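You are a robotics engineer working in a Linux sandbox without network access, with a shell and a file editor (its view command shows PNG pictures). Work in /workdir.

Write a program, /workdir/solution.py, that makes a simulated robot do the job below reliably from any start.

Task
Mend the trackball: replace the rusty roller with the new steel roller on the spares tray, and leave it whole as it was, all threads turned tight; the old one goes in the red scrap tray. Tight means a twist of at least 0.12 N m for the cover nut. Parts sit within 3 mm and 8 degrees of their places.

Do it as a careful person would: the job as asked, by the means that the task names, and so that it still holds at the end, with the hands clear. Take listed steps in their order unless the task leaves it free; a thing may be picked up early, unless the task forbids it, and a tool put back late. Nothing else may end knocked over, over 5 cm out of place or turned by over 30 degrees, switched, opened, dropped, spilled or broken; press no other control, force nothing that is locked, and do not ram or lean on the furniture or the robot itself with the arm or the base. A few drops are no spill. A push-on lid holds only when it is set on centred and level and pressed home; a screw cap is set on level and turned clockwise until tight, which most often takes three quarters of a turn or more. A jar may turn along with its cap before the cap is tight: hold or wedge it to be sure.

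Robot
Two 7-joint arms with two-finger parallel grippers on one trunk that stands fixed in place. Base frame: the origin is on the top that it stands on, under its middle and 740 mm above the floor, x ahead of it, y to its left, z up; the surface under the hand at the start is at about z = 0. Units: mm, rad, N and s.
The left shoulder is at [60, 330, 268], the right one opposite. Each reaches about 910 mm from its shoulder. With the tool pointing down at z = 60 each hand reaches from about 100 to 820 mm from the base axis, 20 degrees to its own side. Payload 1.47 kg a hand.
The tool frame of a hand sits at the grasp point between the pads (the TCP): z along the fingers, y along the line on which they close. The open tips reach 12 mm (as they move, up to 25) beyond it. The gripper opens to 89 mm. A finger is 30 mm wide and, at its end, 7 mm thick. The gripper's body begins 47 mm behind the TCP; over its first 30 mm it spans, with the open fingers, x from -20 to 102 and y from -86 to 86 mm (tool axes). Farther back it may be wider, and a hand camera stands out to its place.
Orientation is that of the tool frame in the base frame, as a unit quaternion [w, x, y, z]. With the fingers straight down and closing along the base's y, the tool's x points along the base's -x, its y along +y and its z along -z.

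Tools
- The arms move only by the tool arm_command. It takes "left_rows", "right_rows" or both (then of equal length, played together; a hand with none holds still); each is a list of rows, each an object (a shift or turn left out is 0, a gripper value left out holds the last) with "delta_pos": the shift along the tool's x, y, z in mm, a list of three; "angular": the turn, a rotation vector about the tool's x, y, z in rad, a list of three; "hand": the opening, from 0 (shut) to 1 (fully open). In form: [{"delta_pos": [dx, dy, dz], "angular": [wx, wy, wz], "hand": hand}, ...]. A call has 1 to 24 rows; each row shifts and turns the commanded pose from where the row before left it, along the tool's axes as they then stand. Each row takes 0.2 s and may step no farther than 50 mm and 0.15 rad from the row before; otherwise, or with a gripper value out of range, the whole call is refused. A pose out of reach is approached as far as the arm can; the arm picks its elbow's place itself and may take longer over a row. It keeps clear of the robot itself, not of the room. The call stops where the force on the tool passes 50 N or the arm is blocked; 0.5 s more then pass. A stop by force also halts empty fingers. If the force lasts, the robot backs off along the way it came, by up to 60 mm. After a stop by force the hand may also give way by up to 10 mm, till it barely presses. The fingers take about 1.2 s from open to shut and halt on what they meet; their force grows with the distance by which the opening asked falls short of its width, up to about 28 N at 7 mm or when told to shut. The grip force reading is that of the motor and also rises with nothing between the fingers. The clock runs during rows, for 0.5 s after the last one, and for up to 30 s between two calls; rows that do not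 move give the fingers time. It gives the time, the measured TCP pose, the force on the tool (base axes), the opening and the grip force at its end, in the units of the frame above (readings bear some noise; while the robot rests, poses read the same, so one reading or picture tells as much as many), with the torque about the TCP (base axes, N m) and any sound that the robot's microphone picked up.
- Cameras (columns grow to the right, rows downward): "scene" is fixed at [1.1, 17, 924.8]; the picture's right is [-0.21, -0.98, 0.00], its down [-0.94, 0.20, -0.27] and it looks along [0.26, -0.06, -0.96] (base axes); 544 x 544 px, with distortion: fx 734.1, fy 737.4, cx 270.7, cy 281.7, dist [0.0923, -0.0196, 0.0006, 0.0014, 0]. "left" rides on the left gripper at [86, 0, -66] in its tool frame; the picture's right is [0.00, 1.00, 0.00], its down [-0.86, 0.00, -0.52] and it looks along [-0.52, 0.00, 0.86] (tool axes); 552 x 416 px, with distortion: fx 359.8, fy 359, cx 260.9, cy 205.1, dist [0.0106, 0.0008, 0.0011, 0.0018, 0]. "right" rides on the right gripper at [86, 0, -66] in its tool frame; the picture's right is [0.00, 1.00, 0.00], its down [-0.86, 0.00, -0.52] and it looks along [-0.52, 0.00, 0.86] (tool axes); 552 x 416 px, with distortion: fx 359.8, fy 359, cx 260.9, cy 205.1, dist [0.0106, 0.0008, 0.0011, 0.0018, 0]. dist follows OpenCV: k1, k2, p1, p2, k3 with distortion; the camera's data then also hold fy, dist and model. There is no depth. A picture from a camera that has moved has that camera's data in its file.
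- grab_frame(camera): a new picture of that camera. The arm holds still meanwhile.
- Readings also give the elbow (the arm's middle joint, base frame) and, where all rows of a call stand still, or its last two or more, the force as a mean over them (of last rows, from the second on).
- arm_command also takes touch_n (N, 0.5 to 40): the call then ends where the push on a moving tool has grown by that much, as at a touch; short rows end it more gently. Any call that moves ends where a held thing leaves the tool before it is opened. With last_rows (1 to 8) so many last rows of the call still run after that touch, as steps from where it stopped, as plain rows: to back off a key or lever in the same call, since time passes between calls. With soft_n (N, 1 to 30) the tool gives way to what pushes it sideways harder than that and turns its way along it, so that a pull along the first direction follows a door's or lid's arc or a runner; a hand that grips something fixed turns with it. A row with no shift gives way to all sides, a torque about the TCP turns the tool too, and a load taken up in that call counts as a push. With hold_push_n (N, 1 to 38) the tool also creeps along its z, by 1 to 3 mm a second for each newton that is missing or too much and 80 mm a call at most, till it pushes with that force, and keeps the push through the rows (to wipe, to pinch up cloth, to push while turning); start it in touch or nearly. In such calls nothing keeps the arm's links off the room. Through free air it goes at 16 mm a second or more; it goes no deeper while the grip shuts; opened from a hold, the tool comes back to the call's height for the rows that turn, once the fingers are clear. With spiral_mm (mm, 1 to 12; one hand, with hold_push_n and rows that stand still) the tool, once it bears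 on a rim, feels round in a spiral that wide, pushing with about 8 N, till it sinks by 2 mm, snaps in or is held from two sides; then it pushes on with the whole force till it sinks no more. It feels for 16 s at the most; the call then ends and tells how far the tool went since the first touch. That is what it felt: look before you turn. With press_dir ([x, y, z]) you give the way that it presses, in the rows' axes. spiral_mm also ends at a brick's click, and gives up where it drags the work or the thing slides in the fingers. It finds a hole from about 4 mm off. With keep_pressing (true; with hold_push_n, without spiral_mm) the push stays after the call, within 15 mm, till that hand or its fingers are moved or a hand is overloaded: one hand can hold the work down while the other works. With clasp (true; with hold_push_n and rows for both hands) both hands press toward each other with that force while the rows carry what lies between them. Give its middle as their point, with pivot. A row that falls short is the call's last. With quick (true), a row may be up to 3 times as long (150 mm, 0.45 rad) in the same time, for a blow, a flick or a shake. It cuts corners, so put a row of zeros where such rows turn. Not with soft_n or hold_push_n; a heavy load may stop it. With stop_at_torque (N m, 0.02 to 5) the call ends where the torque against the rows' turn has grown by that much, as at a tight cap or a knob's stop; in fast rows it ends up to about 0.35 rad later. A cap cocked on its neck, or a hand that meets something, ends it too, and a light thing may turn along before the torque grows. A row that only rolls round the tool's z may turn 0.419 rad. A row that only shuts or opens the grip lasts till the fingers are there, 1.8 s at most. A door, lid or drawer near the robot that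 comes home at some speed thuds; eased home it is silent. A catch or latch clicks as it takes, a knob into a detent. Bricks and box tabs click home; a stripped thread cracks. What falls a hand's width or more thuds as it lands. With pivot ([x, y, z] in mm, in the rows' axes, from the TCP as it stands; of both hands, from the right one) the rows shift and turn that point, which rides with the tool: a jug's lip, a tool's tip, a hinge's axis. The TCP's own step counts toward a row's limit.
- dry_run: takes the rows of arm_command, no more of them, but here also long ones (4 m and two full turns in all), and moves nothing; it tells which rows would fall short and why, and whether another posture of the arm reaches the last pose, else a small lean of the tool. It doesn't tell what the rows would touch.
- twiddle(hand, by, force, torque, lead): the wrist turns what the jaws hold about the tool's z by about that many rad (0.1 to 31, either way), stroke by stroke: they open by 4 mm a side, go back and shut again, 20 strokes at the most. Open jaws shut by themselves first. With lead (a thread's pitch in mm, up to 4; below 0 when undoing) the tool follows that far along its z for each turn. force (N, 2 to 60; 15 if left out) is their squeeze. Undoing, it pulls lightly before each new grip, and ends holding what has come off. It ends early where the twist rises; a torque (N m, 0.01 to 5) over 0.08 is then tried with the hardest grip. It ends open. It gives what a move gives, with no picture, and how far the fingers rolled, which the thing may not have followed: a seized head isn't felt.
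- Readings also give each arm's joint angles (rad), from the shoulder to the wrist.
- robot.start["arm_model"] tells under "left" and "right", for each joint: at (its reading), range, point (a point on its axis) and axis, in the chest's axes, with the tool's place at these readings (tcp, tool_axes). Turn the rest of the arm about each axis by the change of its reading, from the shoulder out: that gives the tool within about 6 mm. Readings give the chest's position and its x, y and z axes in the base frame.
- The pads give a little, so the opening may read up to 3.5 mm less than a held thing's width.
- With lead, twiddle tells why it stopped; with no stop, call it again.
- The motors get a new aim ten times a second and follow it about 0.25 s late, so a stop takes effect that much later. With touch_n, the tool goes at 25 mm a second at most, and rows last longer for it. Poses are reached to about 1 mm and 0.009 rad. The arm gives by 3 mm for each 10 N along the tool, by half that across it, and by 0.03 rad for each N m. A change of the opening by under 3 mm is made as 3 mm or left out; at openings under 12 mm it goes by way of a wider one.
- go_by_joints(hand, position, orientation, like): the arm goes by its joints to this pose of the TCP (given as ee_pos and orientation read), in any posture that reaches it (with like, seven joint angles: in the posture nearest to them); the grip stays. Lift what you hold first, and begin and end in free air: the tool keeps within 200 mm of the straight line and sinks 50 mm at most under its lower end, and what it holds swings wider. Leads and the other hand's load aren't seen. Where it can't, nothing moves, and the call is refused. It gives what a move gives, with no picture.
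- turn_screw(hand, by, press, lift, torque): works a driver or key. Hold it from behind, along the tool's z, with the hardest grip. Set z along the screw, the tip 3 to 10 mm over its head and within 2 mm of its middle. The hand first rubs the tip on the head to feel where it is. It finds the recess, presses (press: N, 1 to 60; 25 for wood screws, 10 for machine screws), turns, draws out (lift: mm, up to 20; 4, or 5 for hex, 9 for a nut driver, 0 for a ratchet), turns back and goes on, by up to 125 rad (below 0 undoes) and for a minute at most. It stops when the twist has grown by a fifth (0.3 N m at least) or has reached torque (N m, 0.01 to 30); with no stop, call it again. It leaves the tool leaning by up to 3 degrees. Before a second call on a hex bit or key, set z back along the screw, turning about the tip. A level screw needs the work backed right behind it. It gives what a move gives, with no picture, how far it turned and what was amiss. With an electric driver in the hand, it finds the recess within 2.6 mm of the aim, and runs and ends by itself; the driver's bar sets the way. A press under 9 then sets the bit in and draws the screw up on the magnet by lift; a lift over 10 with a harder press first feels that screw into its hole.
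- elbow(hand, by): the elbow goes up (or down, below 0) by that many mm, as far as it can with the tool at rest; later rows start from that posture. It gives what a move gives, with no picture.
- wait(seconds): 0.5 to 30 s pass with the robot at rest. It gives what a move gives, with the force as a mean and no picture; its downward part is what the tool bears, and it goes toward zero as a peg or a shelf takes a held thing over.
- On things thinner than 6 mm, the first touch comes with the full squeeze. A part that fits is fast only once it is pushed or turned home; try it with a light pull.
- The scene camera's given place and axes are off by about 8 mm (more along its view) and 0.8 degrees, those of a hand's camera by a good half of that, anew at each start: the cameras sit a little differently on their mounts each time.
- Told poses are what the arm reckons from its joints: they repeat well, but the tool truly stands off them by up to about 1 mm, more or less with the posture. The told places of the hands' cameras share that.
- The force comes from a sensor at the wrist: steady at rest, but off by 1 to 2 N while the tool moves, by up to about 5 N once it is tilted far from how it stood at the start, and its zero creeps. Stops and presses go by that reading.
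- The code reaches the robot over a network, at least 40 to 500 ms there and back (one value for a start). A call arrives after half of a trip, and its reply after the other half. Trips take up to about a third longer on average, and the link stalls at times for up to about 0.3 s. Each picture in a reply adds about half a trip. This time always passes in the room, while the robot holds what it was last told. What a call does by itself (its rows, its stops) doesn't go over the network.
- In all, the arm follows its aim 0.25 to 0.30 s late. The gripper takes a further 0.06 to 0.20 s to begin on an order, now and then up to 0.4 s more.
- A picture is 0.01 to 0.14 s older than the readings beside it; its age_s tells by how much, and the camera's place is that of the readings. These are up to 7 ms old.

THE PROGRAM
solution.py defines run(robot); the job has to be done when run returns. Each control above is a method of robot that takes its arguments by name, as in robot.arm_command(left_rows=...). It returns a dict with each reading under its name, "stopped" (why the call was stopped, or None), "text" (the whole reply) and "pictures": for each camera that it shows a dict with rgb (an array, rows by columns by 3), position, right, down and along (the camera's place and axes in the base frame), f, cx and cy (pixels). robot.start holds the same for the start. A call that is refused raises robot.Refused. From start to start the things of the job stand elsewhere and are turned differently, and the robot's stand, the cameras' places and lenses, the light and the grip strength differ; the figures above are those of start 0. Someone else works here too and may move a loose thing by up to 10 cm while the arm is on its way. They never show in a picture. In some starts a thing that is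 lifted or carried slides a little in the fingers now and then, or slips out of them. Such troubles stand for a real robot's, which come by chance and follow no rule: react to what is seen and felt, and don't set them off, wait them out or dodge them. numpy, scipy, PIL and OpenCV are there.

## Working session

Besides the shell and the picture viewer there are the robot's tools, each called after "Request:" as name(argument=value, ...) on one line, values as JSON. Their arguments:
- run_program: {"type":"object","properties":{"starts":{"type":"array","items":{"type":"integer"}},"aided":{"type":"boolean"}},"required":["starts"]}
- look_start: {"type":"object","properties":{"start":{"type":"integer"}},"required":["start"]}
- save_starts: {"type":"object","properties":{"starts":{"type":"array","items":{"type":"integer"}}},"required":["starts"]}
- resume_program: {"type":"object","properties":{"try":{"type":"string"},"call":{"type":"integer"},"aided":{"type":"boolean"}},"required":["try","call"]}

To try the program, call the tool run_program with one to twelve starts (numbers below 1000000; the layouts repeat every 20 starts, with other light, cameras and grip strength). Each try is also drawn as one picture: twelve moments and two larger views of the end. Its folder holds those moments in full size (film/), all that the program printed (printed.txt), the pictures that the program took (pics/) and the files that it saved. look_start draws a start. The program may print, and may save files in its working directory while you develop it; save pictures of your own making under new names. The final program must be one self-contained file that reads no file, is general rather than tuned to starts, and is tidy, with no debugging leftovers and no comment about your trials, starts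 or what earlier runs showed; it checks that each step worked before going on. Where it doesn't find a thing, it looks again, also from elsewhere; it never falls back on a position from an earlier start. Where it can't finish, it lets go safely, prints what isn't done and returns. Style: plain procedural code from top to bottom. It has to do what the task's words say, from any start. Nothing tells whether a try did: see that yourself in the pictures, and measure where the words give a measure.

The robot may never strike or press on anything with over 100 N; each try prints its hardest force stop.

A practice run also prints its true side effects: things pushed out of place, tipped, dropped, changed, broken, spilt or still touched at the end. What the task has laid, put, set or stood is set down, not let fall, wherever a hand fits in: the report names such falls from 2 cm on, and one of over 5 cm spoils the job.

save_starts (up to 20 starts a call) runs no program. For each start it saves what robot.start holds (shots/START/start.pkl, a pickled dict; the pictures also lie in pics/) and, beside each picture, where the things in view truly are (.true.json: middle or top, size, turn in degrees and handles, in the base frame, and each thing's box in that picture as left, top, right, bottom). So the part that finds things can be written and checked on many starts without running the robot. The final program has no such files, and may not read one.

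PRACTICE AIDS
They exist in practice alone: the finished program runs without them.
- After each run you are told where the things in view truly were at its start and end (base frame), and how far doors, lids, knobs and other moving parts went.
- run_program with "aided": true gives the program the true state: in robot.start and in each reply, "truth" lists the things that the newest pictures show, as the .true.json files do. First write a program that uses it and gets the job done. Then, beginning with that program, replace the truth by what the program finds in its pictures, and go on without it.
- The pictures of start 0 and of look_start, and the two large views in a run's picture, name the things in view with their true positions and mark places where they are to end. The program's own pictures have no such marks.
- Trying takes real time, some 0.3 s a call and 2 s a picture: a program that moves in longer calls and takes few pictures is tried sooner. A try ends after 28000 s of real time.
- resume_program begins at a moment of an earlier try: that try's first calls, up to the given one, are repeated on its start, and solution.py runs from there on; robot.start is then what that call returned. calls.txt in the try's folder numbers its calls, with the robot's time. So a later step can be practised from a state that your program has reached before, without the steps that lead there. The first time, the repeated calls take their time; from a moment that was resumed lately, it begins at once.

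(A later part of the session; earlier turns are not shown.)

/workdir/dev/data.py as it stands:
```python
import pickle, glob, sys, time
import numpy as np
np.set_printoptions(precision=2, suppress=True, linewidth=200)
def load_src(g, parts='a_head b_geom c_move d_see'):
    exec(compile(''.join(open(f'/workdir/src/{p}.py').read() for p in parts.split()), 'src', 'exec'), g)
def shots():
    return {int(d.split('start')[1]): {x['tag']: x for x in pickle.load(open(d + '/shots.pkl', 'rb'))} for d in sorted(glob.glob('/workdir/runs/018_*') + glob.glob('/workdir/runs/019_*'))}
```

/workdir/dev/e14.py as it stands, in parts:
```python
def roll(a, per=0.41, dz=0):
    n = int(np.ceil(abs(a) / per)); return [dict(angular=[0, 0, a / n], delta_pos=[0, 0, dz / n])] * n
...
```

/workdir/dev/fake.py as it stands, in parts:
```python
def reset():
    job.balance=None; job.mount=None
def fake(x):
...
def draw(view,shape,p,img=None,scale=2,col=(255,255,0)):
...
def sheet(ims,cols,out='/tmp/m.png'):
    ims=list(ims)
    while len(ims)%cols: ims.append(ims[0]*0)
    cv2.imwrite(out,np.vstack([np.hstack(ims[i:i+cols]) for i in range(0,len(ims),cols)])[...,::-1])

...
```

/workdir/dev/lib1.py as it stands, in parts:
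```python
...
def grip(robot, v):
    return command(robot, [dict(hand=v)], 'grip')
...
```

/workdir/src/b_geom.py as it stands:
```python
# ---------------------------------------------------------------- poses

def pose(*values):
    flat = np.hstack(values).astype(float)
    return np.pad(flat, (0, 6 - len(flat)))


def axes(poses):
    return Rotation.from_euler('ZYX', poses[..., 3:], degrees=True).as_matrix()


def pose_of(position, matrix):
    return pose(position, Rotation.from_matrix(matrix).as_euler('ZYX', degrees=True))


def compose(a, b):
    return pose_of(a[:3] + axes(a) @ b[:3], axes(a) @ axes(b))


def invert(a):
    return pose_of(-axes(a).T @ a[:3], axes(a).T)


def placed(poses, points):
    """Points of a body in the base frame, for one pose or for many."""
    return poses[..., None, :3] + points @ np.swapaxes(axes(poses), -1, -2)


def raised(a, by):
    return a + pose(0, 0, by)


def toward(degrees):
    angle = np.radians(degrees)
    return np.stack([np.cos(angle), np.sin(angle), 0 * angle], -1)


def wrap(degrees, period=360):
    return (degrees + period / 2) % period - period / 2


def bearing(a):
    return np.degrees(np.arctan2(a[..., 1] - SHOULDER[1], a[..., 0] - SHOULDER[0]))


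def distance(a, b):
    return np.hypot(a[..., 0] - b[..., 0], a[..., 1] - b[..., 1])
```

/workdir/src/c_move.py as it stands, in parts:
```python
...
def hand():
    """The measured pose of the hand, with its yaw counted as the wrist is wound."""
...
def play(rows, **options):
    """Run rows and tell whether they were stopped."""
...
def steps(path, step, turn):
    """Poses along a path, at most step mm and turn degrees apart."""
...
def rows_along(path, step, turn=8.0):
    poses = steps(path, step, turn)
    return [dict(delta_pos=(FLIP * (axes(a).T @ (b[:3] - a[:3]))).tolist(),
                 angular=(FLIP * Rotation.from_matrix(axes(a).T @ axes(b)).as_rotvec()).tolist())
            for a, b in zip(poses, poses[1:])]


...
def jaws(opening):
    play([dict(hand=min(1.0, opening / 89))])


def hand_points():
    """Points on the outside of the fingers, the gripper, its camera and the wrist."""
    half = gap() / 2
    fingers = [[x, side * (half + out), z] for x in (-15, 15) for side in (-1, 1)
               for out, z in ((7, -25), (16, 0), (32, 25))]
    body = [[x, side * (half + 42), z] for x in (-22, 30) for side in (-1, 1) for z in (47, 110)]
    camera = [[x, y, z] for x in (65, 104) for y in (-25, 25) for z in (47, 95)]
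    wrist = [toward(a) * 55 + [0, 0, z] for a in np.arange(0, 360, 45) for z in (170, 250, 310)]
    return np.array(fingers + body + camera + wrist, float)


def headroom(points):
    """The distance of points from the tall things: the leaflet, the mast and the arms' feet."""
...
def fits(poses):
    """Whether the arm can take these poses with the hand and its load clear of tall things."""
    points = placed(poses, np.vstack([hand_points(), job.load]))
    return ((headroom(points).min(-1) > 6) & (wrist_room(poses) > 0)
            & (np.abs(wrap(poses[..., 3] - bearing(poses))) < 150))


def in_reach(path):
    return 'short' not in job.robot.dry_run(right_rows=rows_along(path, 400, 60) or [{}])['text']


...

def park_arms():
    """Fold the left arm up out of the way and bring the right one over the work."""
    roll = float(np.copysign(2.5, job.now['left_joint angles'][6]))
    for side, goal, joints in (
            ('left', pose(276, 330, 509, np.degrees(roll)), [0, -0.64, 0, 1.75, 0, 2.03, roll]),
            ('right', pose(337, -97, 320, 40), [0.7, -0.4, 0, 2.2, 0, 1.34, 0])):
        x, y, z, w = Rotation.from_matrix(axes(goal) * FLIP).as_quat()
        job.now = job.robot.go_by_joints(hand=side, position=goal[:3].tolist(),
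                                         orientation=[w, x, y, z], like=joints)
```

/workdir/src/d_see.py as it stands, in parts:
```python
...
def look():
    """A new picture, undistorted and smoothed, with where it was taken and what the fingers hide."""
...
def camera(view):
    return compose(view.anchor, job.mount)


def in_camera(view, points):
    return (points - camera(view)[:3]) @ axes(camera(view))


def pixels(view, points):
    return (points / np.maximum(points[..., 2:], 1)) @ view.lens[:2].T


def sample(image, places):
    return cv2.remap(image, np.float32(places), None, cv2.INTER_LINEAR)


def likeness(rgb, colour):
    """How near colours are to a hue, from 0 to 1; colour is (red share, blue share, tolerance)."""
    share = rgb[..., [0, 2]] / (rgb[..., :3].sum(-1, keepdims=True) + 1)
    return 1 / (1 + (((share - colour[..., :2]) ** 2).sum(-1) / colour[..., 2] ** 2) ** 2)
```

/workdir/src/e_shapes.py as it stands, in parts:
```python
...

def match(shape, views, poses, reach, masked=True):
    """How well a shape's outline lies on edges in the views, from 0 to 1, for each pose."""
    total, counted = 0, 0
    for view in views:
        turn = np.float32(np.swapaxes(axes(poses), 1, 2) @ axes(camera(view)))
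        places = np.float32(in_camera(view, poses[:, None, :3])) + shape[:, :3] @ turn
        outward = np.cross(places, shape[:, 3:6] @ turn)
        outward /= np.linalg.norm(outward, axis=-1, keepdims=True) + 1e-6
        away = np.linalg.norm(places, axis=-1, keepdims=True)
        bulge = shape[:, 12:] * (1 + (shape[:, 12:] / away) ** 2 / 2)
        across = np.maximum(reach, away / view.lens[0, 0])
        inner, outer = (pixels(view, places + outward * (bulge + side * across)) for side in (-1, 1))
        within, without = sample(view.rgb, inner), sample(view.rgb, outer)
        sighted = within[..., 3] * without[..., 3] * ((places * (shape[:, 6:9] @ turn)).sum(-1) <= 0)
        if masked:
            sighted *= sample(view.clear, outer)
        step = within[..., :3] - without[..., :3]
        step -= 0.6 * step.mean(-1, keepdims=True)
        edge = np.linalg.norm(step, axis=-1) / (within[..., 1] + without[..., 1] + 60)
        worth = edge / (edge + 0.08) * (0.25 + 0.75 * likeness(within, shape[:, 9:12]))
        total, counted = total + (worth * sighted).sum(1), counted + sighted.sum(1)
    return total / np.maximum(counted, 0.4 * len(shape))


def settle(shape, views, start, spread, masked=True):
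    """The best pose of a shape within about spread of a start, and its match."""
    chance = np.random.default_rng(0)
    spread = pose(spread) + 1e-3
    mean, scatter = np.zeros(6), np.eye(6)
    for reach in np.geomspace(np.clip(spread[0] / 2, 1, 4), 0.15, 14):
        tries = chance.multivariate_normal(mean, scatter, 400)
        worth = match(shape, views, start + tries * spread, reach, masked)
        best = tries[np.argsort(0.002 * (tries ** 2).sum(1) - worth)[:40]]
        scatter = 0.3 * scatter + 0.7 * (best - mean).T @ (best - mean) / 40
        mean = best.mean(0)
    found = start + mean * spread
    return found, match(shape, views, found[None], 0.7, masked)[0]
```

```bash
cd /workdir; mkdir -p old && cp -r src old/src1
cat > src/a_head.py <<'E'
"""Mend the trackball with the right arm: open it, swap the rusty roller, close it again.

A pose is [x, y, z, yaw, pitch, roll] in the base frame (mm, degrees). The hand's pose is that of
its TCP with x toward its camera and z back up the tool, so an upright hand has no pitch or roll.
Things are found by fitting their outlines to the pictures of the hand's camera.
"""
from types import SimpleNamespace

import cv2
import numpy as np
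from scipy.optimize import least_squares
from scipy.spatial.transform import Rotation

FLIP = np.array([1.0, -1.0, -1.0])  # hand axes <-> tool axes
SHOULDER = np.array([60.0, -330.0, 268.0])
MIDDLE = np.array([270.0, -70.0])  # well clear of the mast and of both arms' feet
CELL = 2  # of the chart of the mat
CHART = np.dstack(np.meshgrid(np.arange(0.0, 560, CELL), np.arange(-480.0, 340, CELL), 0, indexing='ij'))
SWEEPS = ([[330, y, 320, 0, -20] for y in (130, -70, -270)],
          [[250, -400, 320, -30, -10], [330, -200, 320, 60, 0], [200, -170, 320, 70, -10],
           [250, 20, 320, 110, -20], [300, 200, 320, 60, -20], [330, 0, 320, -60, 0]])

THREAD_PITCH = 1.0
TIGHT = 0.12  # N m
TRIES = 6

MAT_RGB = np.array([0.79, 1.19, 1.02])
# Hues as (red share, blue share, tolerance).
GREEN, BOARD, RED = np.array([[0.255, 0.34, 0.05], [0.26, 0.31, 0.06], [0.58, 0.21, 0.17]])
YELLOW, RUST, STEEL = np.array([[0.47, 0.15, 0.1], [0.47, 0.22, 0.09], [0.325, 0.34, 0.045]])
CREAM, ANY = np.array([[0.34, 0.31, 0.05], [0.33, 0.33, 9.0]])

job = SimpleNamespace()


class Trouble(Exception):
    """A step did not work out; it is tried again after a new look."""


E
cat >> src/b_geom.py <<'E'
def grid(*ranges):
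    """Every combination of the values in the ranges, as rows."""
    return np.reshape(np.meshgrid(*ranges, indexing='ij'), (len(ranges), -1)).T.astype(float)


E
cat > src/c_things.py <<'E'
# ---------------------------------------------------------------- the things
# A shape is a table of outline points: place, tangent, facing, hue within, and bulge. A point
# with a bulge stands for the silhouette of a round body of that radius. It is in sight when its
# facing is turned to the camera.

def outline(places, tangents, hue, facing=np.zeros(3), bulge=0.0):
    count = len(places)
    columns = [np.broadcast_to(c, (count, 3)) for c in (places, tangents, facing, hue)]
    return np.float32(np.column_stack(columns + [np.full(count, bulge)]))


def circle(centre, radius, hue, count=16):
    angles = np.arange(count) * 360 / count
    return outline(centre + radius * toward(angles), toward(angles + 90), hue, [0, 0, 1])


def rectangle(centre, length, width, hue, corner=2.0, count=8):
    sides = []
    for angle, out, half in ((0, length, width), (90, width, length),
                             (180, length, width), (270, width, length)):
        along = np.linspace(-1, 1, count)[:, None] * (half / 2 - corner) * toward(angle + 90)
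        sides.append(outline(centre + out / 2 * toward(angle) + along, toward(angle + 90), hue))
    return np.vstack(sides)


def dumbbell(hue):
    """A roller along x: the sides of its shaft and flanges, and the flanges' rims and faces."""
    parts = []
    spokes = toward(np.arange(12) * 30.0)[:, [2, 0, 1]]
    rims = np.cross([1, 0, 0], spokes)
    for end in (-1, 1):
        for places, radius in ((np.linspace(-12, 12, 7), 4.6), ([-20, -17.5, 17.5, 20], 7.6)):
            parts.append(outline(np.outer(places, [1, 0, 0]), [end, 0, 0], hue, bulge=radius))
        for x in (21.6, 15.5):
            parts.append(outline(7.7 * spokes + [end * x, 0, 0], rims, ANY, spokes))
        parts.append(outline(6.4 * spokes + [end * 22, 0, 0], rims, ANY, [end, 0, 0]))
    return np.vstack(parts)


def open_case(side):
    """The case's rim, and the two circuit boards on one side of its floor."""
    rim = [rectangle([0, 0, 34], 170, 120, CREAM, 12), rectangle([0, 0, 34], 164, 114, ANY, 12)]
    return np.vstack(rim + [rectangle([x, 34 * side, 8.5], 22, 28, BOARD, count=5) for x in (-58, 58)])


def make(name, shape, least, period, half, rest, top, handle=None, opening=None, widths=None):
    """A thing of the job.

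    least: the lowest match at which it counts as seen; period: the yaw after which it looks the
    same (0 if round); half: half its footprint; rest: its z on the mat; top, handle: the heights
    of its top and of its grip over that z; opening, widths: the jaws' gap before and in the grip.
    """
    underside = grid(*(np.linspace(-h, h, int(h / 6) + 2) for h in half), -rest)
    return SimpleNamespace(name=name, shape=shape, least=least, period=period, half=np.array(half),
                           rest=rest, top=top, handle=handle, opening=opening, widths=widths,
                           underside=underside)


DOTS = grid((-64, 64), (-43, 43), 39)
STUDS = [pose(x, 0, 44) for x in (-68, 68)]
SEATS = [pose(23 * toward(yaw + 90)[:2], 22, yaw) for yaw in (0, 120, 240)]

CASE = make('case', open_case(1), 0.42, 360, (85, 60), 0, 44)
TRAY = make('scrap tray', rectangle([0, 0, 24], 110, 90, RED, 10), 0.4, 180, (55, 45), 0, 24)
COVER = make('cover', np.vstack([circle(dot, 10, RED) for dot in DOTS]),
             0.5, 180, (85, 60), -34, 38, 43, 75, (53, 61))
BALL = make('ball', outline(np.zeros((32, 3)), toward(np.arange(32) * 11.25), YELLOW, bulge=25.5),
            0.4, 0, (25, 25), 25.5, 25.5, -5, 71, (46, 54))
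NUTS = [make('nut', np.vstack([circle([0, 0, 6], 9, STEEL, 24), circle([0, 0, 6], 3, ANY, 12)]),
             0.45, 0, (9, 9), 6, 6, 1.3, 29, (16.5, 21.5)) for _ in STUDS]
OLD = make('rusty roller', dumbbell(RUST), 0.28, 180, (22, 8), 8, 8, 0, 23, (7, 17.5))
NEW = make('steel roller', dumbbell(STEEL), 0.33, 180, (22, 8), 8, 8, 0, 23, (7, 17.5))
THINGS = [CASE, TRAY, COVER, BALL, *NUTS, OLD, NEW]


def note(thing, where):
    """Note where a thing is; what is on it has moved along with it."""
    for other in THINGS:
        if other.on is thing:
            note(other, compose(where, compose(invert(thing.pose), other.pose)))
    thing.pose, thing.sure = where, True


def skyline(points, but=None):
    """The height of the known things at or near these points."""
    height = np.zeros(points.shape[:-1])
    for thing in THINGS:
        if thing.pose is not None and thing is not but and thing is not job.held:
            within = (points - thing.pose[:3]) @ axes(pose(0, 0, 0, thing.pose[3]))
            over = (np.abs(within[..., :2]) < thing.half + 10).all(-1)
            height = np.maximum(height, over * (thing.pose[2] + thing.top))
    return height


E
python - <<'E'
s=open('/workdir/old/src1/c_move.py').read()
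s=s.replace('''    """Points on the outside of the fingers, the gripper, its camera and the wrist."""''','''    """Points on the outside of the fingers, the gripper, its camera, the wrist and the load."""''')
s=s.replace('''    return np.array(fingers + body + camera + wrist, float)
''','''    load = placed(job.grasp, job.held.underside).tolist() if job.held else []
    return np.array(fingers + body + camera + wrist + load, float)
''')
s=s.replace('''    points = placed(poses, np.vstack([hand_points(), job.load]))
    return ((headroom(points).min(-1) > 6) &''','''    return ((headroom(placed(poses, hand_points())).min(-1) > 6) &''')
a=s.index('def in_reach'); b=s.index('def park_arms')
s=s[:a]+'''def clearance(poses):
    """How far the hand is above its travelling height; with a load that is kept low."""
    points = placed(poses, hand_points())
    return (points[..., 2] - np.maximum(skyline(points), 26 if job.held else 70)).min(-1) - 4


def hovering(goal):
    return raised(goal, max(0, 0.1 - clearance(goal)))


def route(goal):
    """The lowest clear path up, across and down to a goal, or None."""
    now = hand()
    goal = pose(goal[:3], bearing(goal) + wrap(goal[3] - bearing(goal)), goal[4:])
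    for z in (*range(50, 140, 6), 200, 320):
        start, end = (raised(p, max(0, z - p[2])) for p in (hovering(now), goal))
        middle = pose(MIDDLE, max(start[2], end[2]))
        ways = ([], [pose(middle[:3], (start[3] + end[3]) / 2)],
                [pose(middle[:3], start[3]), pose(middle[:3], end[3])])
        for vias in ways if z > 125 else ways[:1]:
            across = steps([start, *vias, end], 8, 8)
            if fits(across).all() and (clearance(across) > 0).all():
                return [now, start, *vias, end, goal]
    return None


def in_reach(path):
    return 'short' not in job.robot.dry_run(right_rows=rows_along(path, 400, 60) or [{}])['text']


def travel(goals):
    """Go to hover over the first of the goals that can be reached, and return that goal."""
    for goal in goals:
        hover = hovering(goal)
        path = route(hover) if fits(np.array([goal, hover])).all() else None
        if path and in_reach(path + [raised(path[-1], goal[2] - hover[2])]):
            step = 15 if job.held else 45
            if play(rows_along(path[:2], step) + [{}] + rows_along(path[1:], step) + [{}]):
                raise Trouble('the arm was stopped on its way')
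            return goal
    raise Trouble('there is no way for the arm to get there')


'''+s[b:]
open('/workdir/src/d_move.py','w').write(s)
s=open('/workdir/old/src1/d_see.py').read()
e=open('/workdir/old/src1/e_shapes.py').read()
m=e[e.index('def match'):]
m=m.replace('''    spread = pose(spread) + 1e-3
    mean, scatter = np.zeros(6), np.eye(6)
''','''    scale = np.diag(pose(spread) + 1e-3)
    scale[:3, :3] = scale[:3, :3] @ axes(start).T
    mean, scatter = np.zeros(6), np.eye(6)
''').replace('tries * spread','tries @ scale').replace('mean * spread','mean @ scale').replace('within about spread of a start,','within about spread of a start (in its own axes),')
open('/workdir/src/e_see.py','w').write(s+m)
E
rm src/c_move.py src/d_see.py src/e_shapes.py
cat > src/f_find.py <<'E'
# ---------------------------------------------------------------- finding

def chart(views):
    """Chart the bare mat and the leaflet's lower edge, each spot from its steepest view."""
    steepest, mat = np.zeros((2, *CHART.shape[:2]), np.float32)
    for view in views:
        places, ray = pixels(view, in_camera(view, CHART)), camera(view)[:3] - CHART
        steep = (sample(view.clear, places) > 0.99) * ray[..., 2] / np.linalg.norm(ray, axis=-1)
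        mat = np.where(steep > steepest, likeness(sample(view.rgb, places), GREEN), mat)
        steepest = np.maximum(steep, steepest)
    x, y = CHART[..., 0], CHART[..., 1]
    layers = np.float32(np.dstack([mat, (steepest > 0) * (1 - mat)]))
    lines = []
    for slant in np.arange(-0.25, 0.25, 0.01):
        sheared = sample(layers, np.dstack([y - y.min(), x + slant * y]) / CELL)
        border = (sheared[:-3, :, 0] * sheared[3:, :, 1]).sum(1) * (x[:-3, 0] > 250)
        lines.append((border.max(), x[border.argmax(), 0] + CELL, slant))
    job.mat, job.leaflet = np.uint8(mat > 0.4), max(lines)[1:]


def survey(sweep=SWEEPS[0]):
    jaws(89)
    views = []
    for stand in sweep:
        travel([pose(stand), pose(stand[:3], bearing(pose(stand)), -20)])
        views.append(look())
    if sweep is SWEEPS[0]:
        chart(views)
    return views


def viewpoint(target, heading, pitch, away):
    """The hand pose that has a target in the upper middle of the picture, so many mm away."""
    return compose(pose(target[:3], heading, pitch), pose(0.47 * away - 86, 0, 0.883 * away - 66))


def close_views(thing, where, sides=(50, -50)):
    jaws(89)
    target, near = raised(where, thing.top), 170 if thing.half[0] < 40 else 230
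    views = []
    for side in sides:
        travel(viewpoint(target, bearing(target) + side * share, pitch, away)
               for away in (near, near + 50, near + 120) for pitch in (0, -15, 15, 30)
               for share in (1, 0.7, 1.3, 0.4))
        views.append(look())
    return views


def rivals(thing):
    """The poses of the other things that look like this one."""
    if thing is NEW and job.seat is not None:
        return [compose(CASE.pose, seat) for seat in job.good_seats]
    return [other.pose for other in THINGS
            if other is not thing and other.name == thing.name and other.sure]


def leeway(thing, shift, rise=0.0, tilt=0.0):
    """A spread for settling a thing: round things have no yaw, and some never tilt."""
    turn = np.degrees(shift / thing.half[0]) if thing.period else 0
    return [shift, shift, rise, turn, tilt * (thing in (COVER, OLD, NEW)), tilt * (thing is COVER)]


def search(thing, views, centre, radius, heights):
    """Likely poses of a thing within a radius of a centre, with their matches, the best first."""
    step = np.clip(thing.half.min() / 3, 4, 8)
    span = step * np.arange(-(radius // step), radius // step + 1)
    spots = grid(centre[0] + span, centre[1] + span, heights)
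    places = pixels(views[0], in_camera(views[0], spots + [0, 0, thing.top]))
    spots = spots[(headroom(spots * [1, 1, 0]) > 0) & (np.abs(places / (276, 208) - 1) < 1.1).all(1)]
    for rival in rivals(thing):
        spots = spots[distance(spots, rival) > 10]
    yaws = centre[3] + np.arange(0, max(thing.period, 1), np.degrees(step / thing.half[0]))
    poses = np.column_stack([spots.repeat(len(yaws), 0), np.tile(grid(yaws, 0, 0), (len(spots), 1))])
    for shape, keep in ((thing.shape[::5], 3000), (thing.shape, 300)):
        if len(poses):
            worth = [match(shape, views, poses[i:i + 3000], step / 2) for i in range(0, len(poses), 3000)]
            poses = poses[np.argsort(-np.concatenate(worth))[:keep]]
    found = []
    while len(poses) and len(found) < 5:
        spread = leeway(thing, step / 1.5, *((4, 10) if len(views) > 1 and thing.handle is not None else ()))
        found.append(settle(thing.shape, views, poses[0], spread))
        poses = poses[np.linalg.norm(poses[:, :3] - poses[0, :3], axis=1) > 2 * step]
    found = [f for f in found if all(distance(f[0], rival) > 8 for rival in rivals(thing))]
    return sorted(found, key=lambda f: -f[1])


def sight(thing, view):
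    """Tell whether a thing shows about where it was, and note exactly where."""
    where, worth = settle(thing.shape, [view], thing.pose, leeway(thing, 2))
    if worth > thing.least:
        note(thing, where)
    return worth > thing.least


def examine(thing, guess):
    """Look at a place from two sides; tell whether the thing is there, and note how it lies."""
    heights = thing.rest + np.arange(0, 1 if thing.handle is None else 46, 5)
    found = search(thing, close_views(thing, guess), guess, 25, heights)
    if not found or found[0][1] < thing.least:
        return False
    where = found[0][0]
    if thing.period == 180 and thing.pose is not None and abs(wrap(where[3] - thing.pose[3])) > 90:
        where = compose(where, pose(0, 0, 0, 180))
    note(thing, where)
    return True


def guesses(thing, views):
    """The most likely places of a thing in some views of the table."""
    heights = [thing.rest + (34 if thing is COVER and CASE.on is COVER else 0)]
    found = [f for view in views for f in search(thing, [view], pose(MIDDLE), 450, heights)]
    places = []
    for where, worth in sorted(found, key=lambda f: -f[1]):
        if worth > 0.6 * thing.least and all(distance(where, p) > 20 for p in places):
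            places.append(where)
    return places[:4]


def find(thing):
    """Look for a thing where it was last seen, and then all over the table."""
    if thing.pose is not None and examine(thing, thing.pose):
        return
    for sweep in SWEEPS:
        if any(examine(thing, guess) for guess in guesses(thing, survey(sweep))):
            return
    raise Trouble(f'the {thing.name} is nowhere to be seen')


def calibrate(views, start):
    """Fit the camera's mount and the closed cover's pose to the cover's dots in many views."""
    sightings = []
    for view in views:
        rough = settle(COVER.shape, [view], start, [8, 8, 6, 4, 1, 1])[0]
        where, worth = settle(COVER.shape, [view], rough, [1, 1, 1, 0.5, 0.5, 0.5])
        dots = pixels(view, in_camera(view, placed(where, DOTS)))
        clear = sample(view.clear, dots[None])[0] > 0.99
        if worth > 0.55 and clear.sum() >= 3:
            sightings.append((view, DOTS[clear], dots[clear]))
    told = job.mount

    def misfit(x):
        job.mount = x[:6]
        dots = [pixels(view, in_camera(view, placed(pose(x[6:]), points))) - seen
                for view, points, seen in sightings]
        return np.hstack([d.ravel() for d in dots] + [x[8], (x[:6] - told) * np.repeat([0.03, 0.3], 3)])

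    fit = least_squares(misfit, np.hstack([told, start[:4]]), loss='soft_l1', f_scale=0.5)
    good = len(sightings) >= 4 and np.abs(fit.fun).max() < 3
    job.mount = fit.x[:6] if good else told
    return pose(fit.x[6:8], 0, fit.x[9]) if good else None


E
python - <<'E'
import re
s=open('/workdir/src/a_head.py').read()
s=s.replace("CHART = np.dstack(np.meshgrid(np.arange(0.0, 560, CELL), np.arange(-480.0, 340, CELL), 0, indexing='ij'))","CHART = np.moveaxis(np.mgrid[0:560:CELL, -480:340:CELL, 0:1][..., 0], 0, -1).astype(float)")
open('/workdir/src/a_head.py','w').write(s)
s=open('/workdir/dev/data.py').read()
s=s.replace("parts='a_head b_geom c_move d_see'","parts='a_head b_geom c_things d_move e_see f_find'")
open('/workdir/dev/data.py','w').write(s)
s=open('/workdir/dev/fake.py').read()
s=s.replace("    job.balance=None; job.mount=None","    job.balance=None; job.mount=None; job.held=None; job.seat=None; job.leaflet=(340,0)\n    for t in THINGS: t.pose=None; t.on=None; t.sure=False")
open('/workdir/dev/fake.py','w').write(s)
E
cat > /tmp/t20.py <<'E'
import sys; sys.path.insert(0,'/workdir/dev')
from data import *
load_src(globals())
exec(open('/workdir/dev/fake.py').read())
D=shots(); LAY=pickle.load(open('dev/layouts.pkl','rb'))
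def tr(s,n): 
    t=[t for t in LAY[s%20] if t['name']==n][0]; return pose(t['centre'],t['yaw'])
for s,S in list(D.items())[int(sys.argv[1])::2]:
    reset(); V=[fake(S[t]) for t in ('s0','s1','s2')]; chart(V); CASE.on=COVER
    t0=time.time(); g=guesses(COVER,V); t1=time.time()
    print(s,'cover',[round(distance(p,tr(s,'trackball cover'))) for p in g],round(t1-t0,1),end=' ')
    c=calibrate(V+[fake(S[t]) for t in ('c0','c1','c2','c3') if t in S],g[0]); print(None if c is None else (c-tr(s,'trackball cover'))[:2],end=' ')
    chart(V)
    for th,n in ((NEW,'steel roller'),(TRAY,'scrap tray')):
        t0=time.time(); f=sorted([f for v in V for f in search(th,[v],pose(MIDDLE),450,[th.rest])],key=lambda f:-f[1]); t1=time.time()
        d=np.array([distance(p,tr(s,n)) for p,w in f]); w=np.array([w for p,w in f])
        print('|',n,'true %.2f false %.2f'%(w[d<12].max(initial=0),w[d>25].max(initial=0)),'%.1fs'%(t1-t0),end=' ')
        if th is NEW:
            f2=search(th,[fake(S[t]) for t in ('r0','r1') if t in S],f[0][0],25,8+np.arange(0,46,5)); print((f2[0][0]-tr(s,n))[:3].round(1),f2[0][0][4].round(),[round(float(w),2) for p,w in f2[:2]],'%.1fs'%(time.time()-t1),end=' ')
    print(flush=True)
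E
export OMP_NUM_THREADS=1 OPENBLAS_NUM_THREADS=1; (python /tmp/t20.py 0 > /tmp/o0 2>&1 & python /tmp/t20.py 1 > /tmp/o1 2>&1; wait); cat /tmp/o0 /tmp/o1
```

```text
20 cover [133, 6, 124, 77] 3.9 None | steel roller true 0.53 false 0.53 7.5s [ 92.8 -45.3  19.7] -3.0 [0.3, 0.29] 1.7s | scrap tray true 0.72 false 0.35 2.0s 
22 cover [6, 129, 85, 70] 3.9 [0.45 0.28] | steel roller true 0.52 false 0.45 9.1s [-0.5  0.  -1. ] -0.0 [0.48, 0.48] 2.0s | scrap tray true 0.70 false 0.37 2.3s 
24 cover [87, 5, 122, 148] 4.3 None | steel roller true 0.54 false 0.48 8.6s [ 3.2 -3.4 -5.8] 9.0 [0.44, 0.42] 2.2s | scrap tray true 0.54 false 0.39 2.2s 
26 cover [126, 4, 70, 89] 4.4 None | steel roller true 0.55 false 0.46 9.0s [-0.2  0.  -7.5] 5.0 [0.51, 0.51] 2.3s | scrap tray true 0.72 false 0.28 2.4s 
28 cover [4, 83, 131, 126] 4.2 [-0.51 -0.32] | steel roller true 0.53 false 0.49 8.9s [ 0.1 -0.3 -0.8] -0.0 [0.53, 0.53] 2.3s | scrap tray true 0.70 false 0.20 2.3s 
30 cover [4, 124, 67, 87] 4.4 [-0.65 -0.63] | steel roller true 0.48 false 0.47 9.4s [-0.6 -0.8 -1.1] 3.0 [0.49, 0.49] 2.2s | scrap tray true 0.75 false 0.27 2.5s 
32 cover [3, 130, 123, 87] 4.2 [-0.5   0.29] | steel roller true 0.54 false 0.47 8.3s [ 0.1  0.8 -0.7] -1.0 [0.52, 0.52] 2.1s | scrap tray true 0.73 false 0.49 2.1s 
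34 cover [5, 96, 76, 98] 4.0 [0.09 0.13] | steel roller true 0.57 false 0.45 8.8s [-0.3  0.3 -0. ] -1.0 [0.57, 0.57] 2.4s | scrap tray true 0.71 false 0.25 2.4s 
36 cover [4, 85, 121, 94] 4.5 [ 0.41 -0.61] | steel roller true 0.53 false 0.51 9.6s [-0.4 -0.1 -1.3] -0.0 [0.5, 0.5] 2.2s | scrap tray true 0.71 false 0.20 2.3s 
38 cover [126, 5, 25, 149] 4.3 None | steel roller true 0.48 false 0.49 9.2s Traceback (most recent call last):
  File "/tmp/t20.py", line 19, in <module>
    f2=search(th,[fake(S[t]) for t in ('r0','r1') if t in S],f[0][0],25,8+np.arange(0,46,5)); print((f2[0][0]-tr(s,n))[:3].round(1),f2[0][0][4].round(),[round(float(w),2) for p,w in f2[:2]],'%.1fs'%(time.time()-t1),end=' ')
                                                                                                     ~~^^^
IndexError: list index out of range
21 cover [4, 125, 66, 62] 4.2 [0.91 0.85] | steel roller true 0.47 false 0.50 8.3s [-169.3    6.6   -7.6] -0.0 [0.23, 0.18] 1.6s | scrap tray true 0.71 false 0.19 2.2s 
23 cover [10, 124, 95, 132] 3.9 [ 0.33 -0.05] | steel roller true 0.52 false 0.49 8.6s [-0.8 -0.2  0.6] 1.0 [0.49, 0.49] 2.2s | scrap tray true 0.74 false 0.52 2.4s 
25 cover [140, 93, 13, 119] 4.3 None | steel roller true 0.38 false 0.49 9.1s [-39.3 136.   15.8] 14.0 [0.44, 0.37] 2.0s | scrap tray true 0.68 false 0.41 2.3s 
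27 cover [5, 130, 87, 92] 4.0 [-0.84 -0.31] | steel roller true 0.51 false 0.53 7.8s [-154.4    7.    -1.8] 34.0 [0.35, 0.34] 1.9s | scrap tray true 0.71 false 0.20 2.2s 
29 cover [6, 124, 86, 75] 4.3 [ 0.33 -0.12] | steel roller true 0.48 false 0.46 9.3s [-0.8 -0.2  1. ] -13.0 [0.51, 0.51] 2.2s | scrap tray true 0.72 false 0.50 2.3s 
31 cover [5, 126, 113, 85] 4.3 [ 0.36 -1.33] | steel roller true 0.57 false 0.49 9.0s [-1.2 -1.1 -0.9] 3.0 [0.5, 0.5] 2.3s | scrap tray true 0.74 false 0.49 2.3s 
33 cover [12, 78, 90, 263] 3.8 [ 0.61 -0.58] | steel roller true 0.60 false 0.48 7.5s [ 0.8  0.  -0.3] -1.0 [0.5, 0.5] 2.1s | scrap tray true 0.70 false 0.24 2.0s 
35 cover [5, 81, 130, 126] 3.9 [ 0.16 -0.67] | steel roller true 0.48 false 0.47 8.9s [ 0.2 -0.1 -1. ] 0.0 [0.47, 0.47] 2.2s | scrap tray true 0.69 false 0.38 2.5s 
37 cover [7, 126, 76, 81] 4.5 [-0.28 -0.87] | steel roller true 0.55 false 0.51 9.4s [-0.5 -0.  -0.2] 1.0 [0.54, 0.54] 2.2s | scrap tray true 0.74 false 0.63 2.3s 
39 cover [9, 153, 134, 122] 4.2 [ 0.43 -0.17] | steel roller true 0.52 false 0.53 8.6s [ 0.5 -0.1 -0.1] 0.0 [0.53, 0.53] 2.0s | scrap tray true 0.71 false 0.51 2.4s 
```

```bash
cd /workdir; python - <<'E'
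s=open('src/e_see.py').read()
s=s.replace('''        sighted = within[..., 3] * without[..., 3] * ((places * (shape[:, 6:9] @ turn)).sum(-1) <= 0)
''','''        facing = (places * (shape[:, 6:9] @ turn)).sum(-1) <= 0
        sighted = within[..., 3] * without[..., 3] * facing
''').replace('''        total, counted = total + (worth * sighted).sum(1), counted + sighted.sum(1)
    return total / np.maximum(counted, 0.4 * len(shape))''','''        total += (worth * sighted).sum(1)
        counted += (0.7 * sighted + 0.3 * facing).sum(1)
    return total / (counted + 1e-6)''')
open('src/e_see.py','w').write(s)
E
cat > /tmp/t21.py <<'E'
import sys; sys.path.insert(0,'/workdir/dev')
from data import *
load_src(globals())
exec(open('/workdir/dev/fake.py').read())
D=shots(); LAY=pickle.load(open('dev/layouts.pkl','rb')); CAL=pickle.load(open('dev/cal.pkl','rb'))
def tr(s,n): 
    t=[t for t in LAY[s%20] if t['name']==n][0]; return pose(t['centre'],t['yaw'])
ims=[]
for s in (20,21,25,27,38,39):
    S=D[s]; reset(); V=[fake(S[t]) for t in ('s0','s1','s2')]; job.mount=CAL[s][0]; chart(V)
    f=sorted([(w,p,v) for v in V for p,w in search(NEW,[v],pose(MIDDLE),450,[8])],key=lambda f:-f[0])
    for w,p,v in f[:8]:
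        im=draw(v,NEW.shape,p,scale=3); u=pixels(v,in_camera(v,p[:3]))*3
        im=cv2.getRectSubPix(im,(220,220),tuple(u.tolist())); cv2.putText(im,'%d %.2f'%(s,w),(3,18),0,0.6,(255,0,255),2); ims.append(im)
sheet(ims,8)
E
python /tmp/t21.py
```

```text
(no output)
```

View /tmp/m.png

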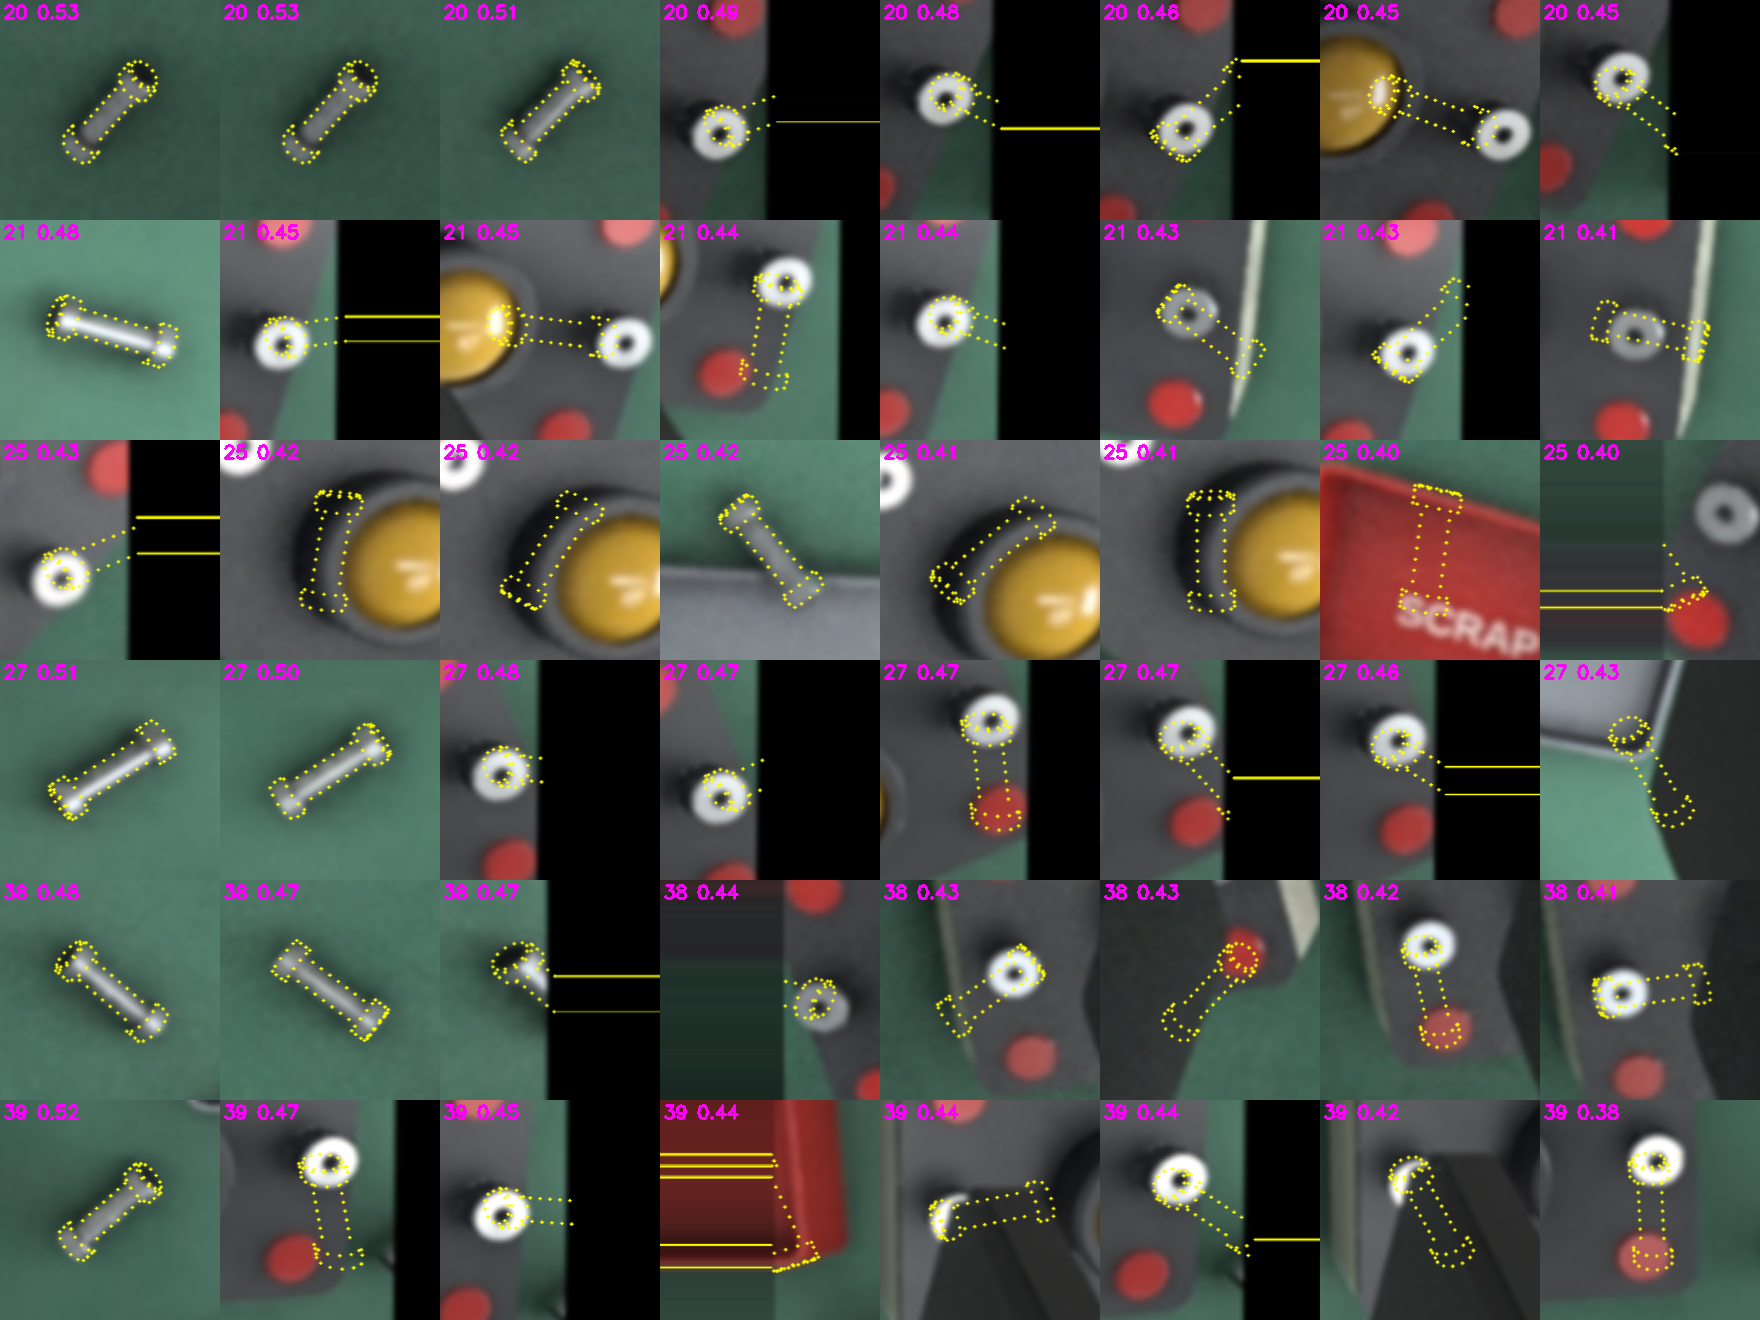

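```bash
cd /workdir; python - <<'E'
s=open('src/e_see.py').read()
a=s.index('def match'); b=s.index('def settle')
s=s[:a]+'''def contrast(one, other):
    """The difference between colours, with less weight on mere brightness."""
    step = one[..., :3] - other[..., :3]
    step -= 0.6 * step.mean(-1, keepdims=True)
    return np.linalg.norm(step, axis=-1) / (one[..., 1] + other[..., 1] + 60)


def match(shape, views, poses, reach, masked=True, strict=False):
    """How well a shape's outline lies on edges in the views, from 0 to 1, for each pose.

    A strict match counts faint edges too, but only those that run along the outline.
    """
    total, counted = 0, 0
    for view in views:
        turn = np.float32(np.swapaxes(axes(poses), 1, 2) @ axes(camera(view)))
        places = np.float32(in_camera(view, poses[:, None, :3])) + shape[:, :3] @ turn
        outward = np.cross(places, shape[:, 3:6] @ turn)
        outward /= np.linalg.norm(outward, axis=-1, keepdims=True) + 1e-6
        away = np.linalg.norm(places, axis=-1, keepdims=True)
        bulge = shape[:, 12:] * (1 + (shape[:, 12:] / away) ** 2 / 2)
        across = np.maximum(reach, away / view.lens[0, 0])
        inner, outer = (pixels(view, places + outward * (bulge + side * across)) for side in (-1, 1))
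        within, without = sample(view.rgb, inner), sample(view.rgb, outer)
        facing = (places * (shape[:, 6:9] @ turn)).sum(-1) <= 0
        sighted = within[..., 3] * without[..., 3] * facing
        if masked:
            sighted *= sample(view.clear, outer)
        edge = contrast(within, without)
        worth = edge / (edge + 0.08)
        if strict:
            along = (outer - inner)[..., ::-1] * [1, -1]
            skew = contrast(*(sample(view.rgb, (inner + outer + side * along) / 2) for side in (-1, 1)))
            worth = (edge - skew) / (edge + skew + EPS)
        total += (worth * sighted * (0.25 + 0.75 * likeness(within, shape[:, 9:12]))).sum(1)
        counted += (0.7 * sighted + 0.3 * facing).sum(1)
    return total / (counted + 1e-6)


'''+s[b:]
s=s.replace("match(shape, views, found[None], 0.7, masked)[0]","match(shape, views, found[None], 0.7, masked, strict=True)[0]")
open('src/e_see.py','w').write(s)
s=open('src/f_find.py').read()
s=s.replace('''    for shape, keep in ((thing.shape[::5], 3000), (thing.shape, 300)):
        if len(poses):
            worth = [match(shape, views, poses[i:i + 3000], step / 2) for i in range(0, len(poses), 3000)]
''','''    for shape, keep in ((thing.shape[::5], 3000), (thing.shape, 300)):
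        if len(poses):
            worth = [match(shape, views, poses[i:i + 3000], step / 2, strict=STRICT(keep)) for i in range(0, len(poses), 3000)]
''')
open('src/f_find.py','w').write(s)
E
cat > /tmp/t22.py <<'E'
import sys; sys.path.insert(0,'/workdir/dev')
from data import *
load_src(globals())
exec(open('/workdir/dev/fake.py').read())
D=shots(); LAY=pickle.load(open('dev/layouts.pkl','rb')); CAL=pickle.load(open('dev/cal.pkl','rb'))
def trs(s,n): return [pose(t['centre'],t['yaw']) for t in LAY[s%20] if t['name']==n]
STRICT=lambda keep: keep==300
for s,S in list(D.items())[int(sys.argv[1])::2]:
    reset(); V=[fake(S[t]) for t in ('s0','s1','s2')]; job.mount=CAL[s][0]; chart(V); EPS=0.02
    print(s,end=' ')
    for th,n,z in ((NEW,'steel roller',8),(TRAY,'scrap tray',0),(COVER,'trackball cover',0),(NUTS[0],'cover nut',44)):
        EPS=0.02
        f=[(p,v) for v in V for p,w in search(th,[v],pose(MIDDLE),450,[z])]
        d=np.array([min(distance(p,q) for q in trs(s,n)) for p,v in f]); print('|',n[-6:],end=' ')
        for EPS in (0.01,0.03):
            w=np.array([match(th.shape,[v],p[None],0.7,strict=True)[0] for p,v in f])
            print('%.2f/%.2f'%(w[d<12].max(initial=0),w[d>25].max(initial=0)),end=' ')
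    print(flush=True)
E
export OMP_NUM_THREADS=1 OPENBLAS_NUM_THREADS=1; (python /tmp/t22.py 0 > /tmp/o0 2>&1 & python /tmp/t22.py 1 > /tmp/o1 2>&1; wait); cat /tmp/o0 /tmp/o1
```

```text
20 | roller 0.42/0.32 0.37/0.29 | p tray 0.85/0.09 0.79/0.08 |  cover 0.81/0.56 0.76/0.53 | er nut 0.87/0.30 0.81/0.21 
22 | roller 0.41/0.31 0.35/0.27 | p tray 0.85/0.12 0.78/0.11 |  cover 0.78/0.49 0.72/0.46 | er nut 0.81/0.28 0.72/0.25 
24 | roller 0.43/0.36 0.38/0.33 | p tray 0.86/0.20 0.80/0.18 |  cover 0.81/0.61 0.76/0.57 | er nut 0.84/0.35 0.78/0.29 
26 | roller 0.41/0.32 0.36/0.27 | p tray 0.85/0.19 0.79/0.17 |  cover 0.80/0.61 0.76/0.58 | er nut 0.83/0.39 0.76/0.28 
28 | roller 0.37/0.34 0.32/0.31 | p tray 0.83/0.20 0.77/0.18 |  cover 0.77/0.60 0.72/0.56 | er nut 0.82/0.36 0.74/0.27 
30 | roller 0.00/0.40 0.00/0.35 | p tray 0.86/0.12 0.81/0.10 |  cover 0.85/0.54 0.80/0.50 | er nut 0.84/0.36 0.76/0.25 
32 | roller 0.35/0.35 0.31/0.31 | p tray 0.84/0.48 0.78/0.45 |  cover 0.80/0.56 0.74/0.52 | er nut 0.79/0.38 0.71/0.26 
34 | roller 0.46/0.34 0.41/0.30 | p tray 0.85/0.20 0.79/0.18 |  cover 0.79/0.50 0.75/0.47 | er nut 0.85/0.36 0.79/0.27 
36 | roller 0.00/0.37 0.00/0.32 | p tray 0.83/0.11 0.76/0.09 |  cover 0.80/0.47 0.73/0.45 | er nut 0.81/0.40 0.74/0.31 
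38 | roller 0.37/0.36 0.32/0.32 | p tray 0.83/0.21 0.77/0.20 |  cover 0.81/0.62 0.76/0.58 | er nut 0.83/0.28 0.77/0.22 
21 | roller 0.34/0.30 0.29/0.27 | p tray 0.84/0.20 0.78/0.18 |  cover 0.79/0.47 0.74/0.44 | er nut 0.85/0.36 0.78/0.26 
23 | roller 0.00/0.36 0.00/0.33 | p tray 0.85/0.11 0.79/0.10 |  cover 0.78/0.50 0.73/0.47 | er nut 0.85/0.39 0.79/0.28 
25 | roller 0.00/0.32 0.00/0.28 | p tray 0.84/0.12 0.77/0.11 |  cover 0.81/0.57 0.74/0.54 | er nut 0.83/0.34 0.74/0.24 
27 | roller 0.36/0.37 0.32/0.34 | p tray 0.86/0.19 0.79/0.17 |  cover 0.84/0.52 0.78/0.49 | er nut 0.88/0.40 0.81/0.31 
29 | roller 0.29/0.41 0.24/0.34 | p tray 0.83/0.38 0.77/0.36 |  cover 0.82/0.54 0.78/0.51 | er nut 0.86/0.31 0.79/0.28 
31 | roller 0.41/0.37 0.37/0.33 | p tray 0.85/0.43 0.80/0.39 |  cover 0.76/0.55 0.71/0.52 | er nut 0.86/0.32 0.79/0.23 
33 | roller 0.44/0.31 0.40/0.27 | p tray 0.85/0.19 0.78/0.18 |  cover 0.82/0.48 0.76/0.45 | er nut 0.82/0.27 0.76/0.21 
35 | roller 0.38/0.33 0.33/0.32 | p tray 0.85/0.11 0.78/0.10 |  cover 0.83/0.60 0.77/0.55 | er nut 0.82/0.37 0.73/0.31 
37 | roller 0.43/0.34 0.39/0.31 | p tray 0.81/0.37 0.76/0.35 |  cover 0.81/0.57 0.76/0.53 | er nut 0.85/0.39 0.77/0.30 
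39 | roller 0.37/0.36 0.33/0.32 | p tray 0.84/0.31 0.78/0.29 |  cover 0.81/0.59 0.76/0.55 | er nut 0.86/0.38 0.80/0.29 
```

```bash
cd /workdir; cat > /tmp/t23.py <<'E'
import sys; sys.path.insert(0,'/workdir/dev')
from data import *
load_src(globals())
exec(open('/workdir/dev/fake.py').read())
D=shots(); LAY=pickle.load(open('dev/layouts.pkl','rb')); CAL=pickle.load(open('dev/cal.pkl','rb'))
def trs(s,n): return [pose(t['centre'],t['yaw']) for t in LAY[s%20] if t['name']==n]
STRICT=lambda keep: False
EPS=0.02
OUT=[]
for s,S in list(D.items())[int(sys.argv[1])::2]:
    reset(); V=[fake(S[t]) for t in ('s0','s1','s2')]; job.mount=CAL[s][0]; chart(V)
    R=trs(s,'steel roller')[0]
    for tag,v in zip(('s0','s1','s2'),V):
        for p,w in search(NEW,[v],pose(MIDDLE),450,[8]): OUT.append((s,(tag,),p,distance(p,R)))
    H=8+np.arange(0,46,5)
    for tags,c in [(('r0','r1'),R)]+[(('c0','c2'),n) for n in trs(s,'cover nut')+trs(s,'ball')]+[(('c1','c3'),trs(s,'ball')[0]+pose(30,0))]:
        vs=[fake(S[t]) for t in tags]
        for p,w in search(NEW,vs,c+pose(3,-2,0,7),25,H)[:2]: OUT.append((s,tags,p,distance(p,R)))
pickle.dump(OUT,open('/tmp/cand%s.pkl'%sys.argv[1],'wb'))
E
export OMP_NUM_THREADS=1 OPENBLAS_NUM_THREADS=1; (python /tmp/t23.py 0 > /tmp/o0 2>&1 & python /tmp/t23.py 1 > /tmp/o1 2>&1; wait); cat /tmp/o0 /tmp/o1
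cat > /tmp/t24.py <<'E'
import sys; sys.path.insert(0,'/workdir/dev')
from data import *
load_src(globals())
exec(open('/workdir/dev/fake.py').read())
D=shots(); CAL=pickle.load(open('dev/cal.pkl','rb')); EPS=0.02
C=pickle.load(open('/tmp/cand0.pkl','rb'))+pickle.load(open('/tmp/cand1.pkl','rb'))
sides=NEW.shape[NEW.shape[:,12]>0]; shaft=NEW.shape[np.isclose(NEW.shape[:,12],4.6)]
rows=[]
for s,S in D.items():
    reset(); V={t:fake(S[t]) for t in S}; job.mount=CAL[s][0]
    for s1,tags,p,d in C:
        if s1!=s: continue
        vs=[V[t] for t in tags]; m=lambda sh,r,st: match(sh,vs,p[None],r,strict=st)[0]
        rows.append((s,len(tags),d,m(NEW.shape,.7,False),m(NEW.shape,.7,True),m(sides,.7,True),m(sides,1.5,True),m(shaft,.7,True),m(shaft,1.5,True),m(shaft,1.5,False)))
R=np.array(rows)
for n in (1,2):
    for k,name in enumerate('all all_strict sides sides1.5 shaft shaft1.5 shaft1.5ns'.split()):
        T=[R[(R[:,0]==s)&(R[:,1]==n)&(R[:,2]<10),3+k].max(initial=0) for s in D]; F=[R[(R[:,0]==s)&(R[:,1]==n)&(R[:,2]>25),3+k].max(initial=0) for s in D]
        print(n,name,'true',np.sort(T)[[0,1,2,10]],'false',np.sort(F)[[10,-3,-2,-1]])
E
python /tmp/t24.py
```

```text
1 all true [0.42 0.48 0.48 0.52] false [0.44 0.47 0.48 0.49]
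1 all_strict true [0.29 0.31 0.31 0.37] false [0.27 0.31 0.32 0.33]
1 sides true [0.45 0.47 0.47 0.58] false [0.37 0.63 0.67 0.7 ]
1 sides1.5 true [0.45 0.47 0.48 0.61] false [0.38 0.65 0.68 0.7 ]
1 shaft true [0.59 0.6  0.61 0.71] false [0.5  0.65 0.68 0.75]
1 shaft1.5 true [0.59 0.6  0.62 0.73] false [0.52 0.67 0.68 0.75]
1 shaft1.5ns true [0.58 0.61 0.61 0.66] false [0.53 0.58 0.64 0.65]
2 all true [0.44 0.46 0.47 0.5 ] false [0.36 0.37 0.37 0.39]
2 all_strict true [0.42 0.43 0.43 0.47] false [0.26 0.27 0.27 0.27]
2 sides true [0.47 0.5  0.5  0.57] false [0.11 0.13 0.14 0.18]
2 sides1.5 true [0.52 0.53 0.54 0.64] false [0.13 0.16 0.2  0.21]
2 shaft true [0.54 0.59 0.63 0.71] false [0.16 0.18 0.19 0.2 ]
2 shaft1.5 true [0.64 0.65 0.67 0.76] false [0.19 0.24 0.24 0.28]
2 shaft1.5ns true [0.63 0.65 0.66 0.69] false [0.3  0.32 0.34 0.38]
```

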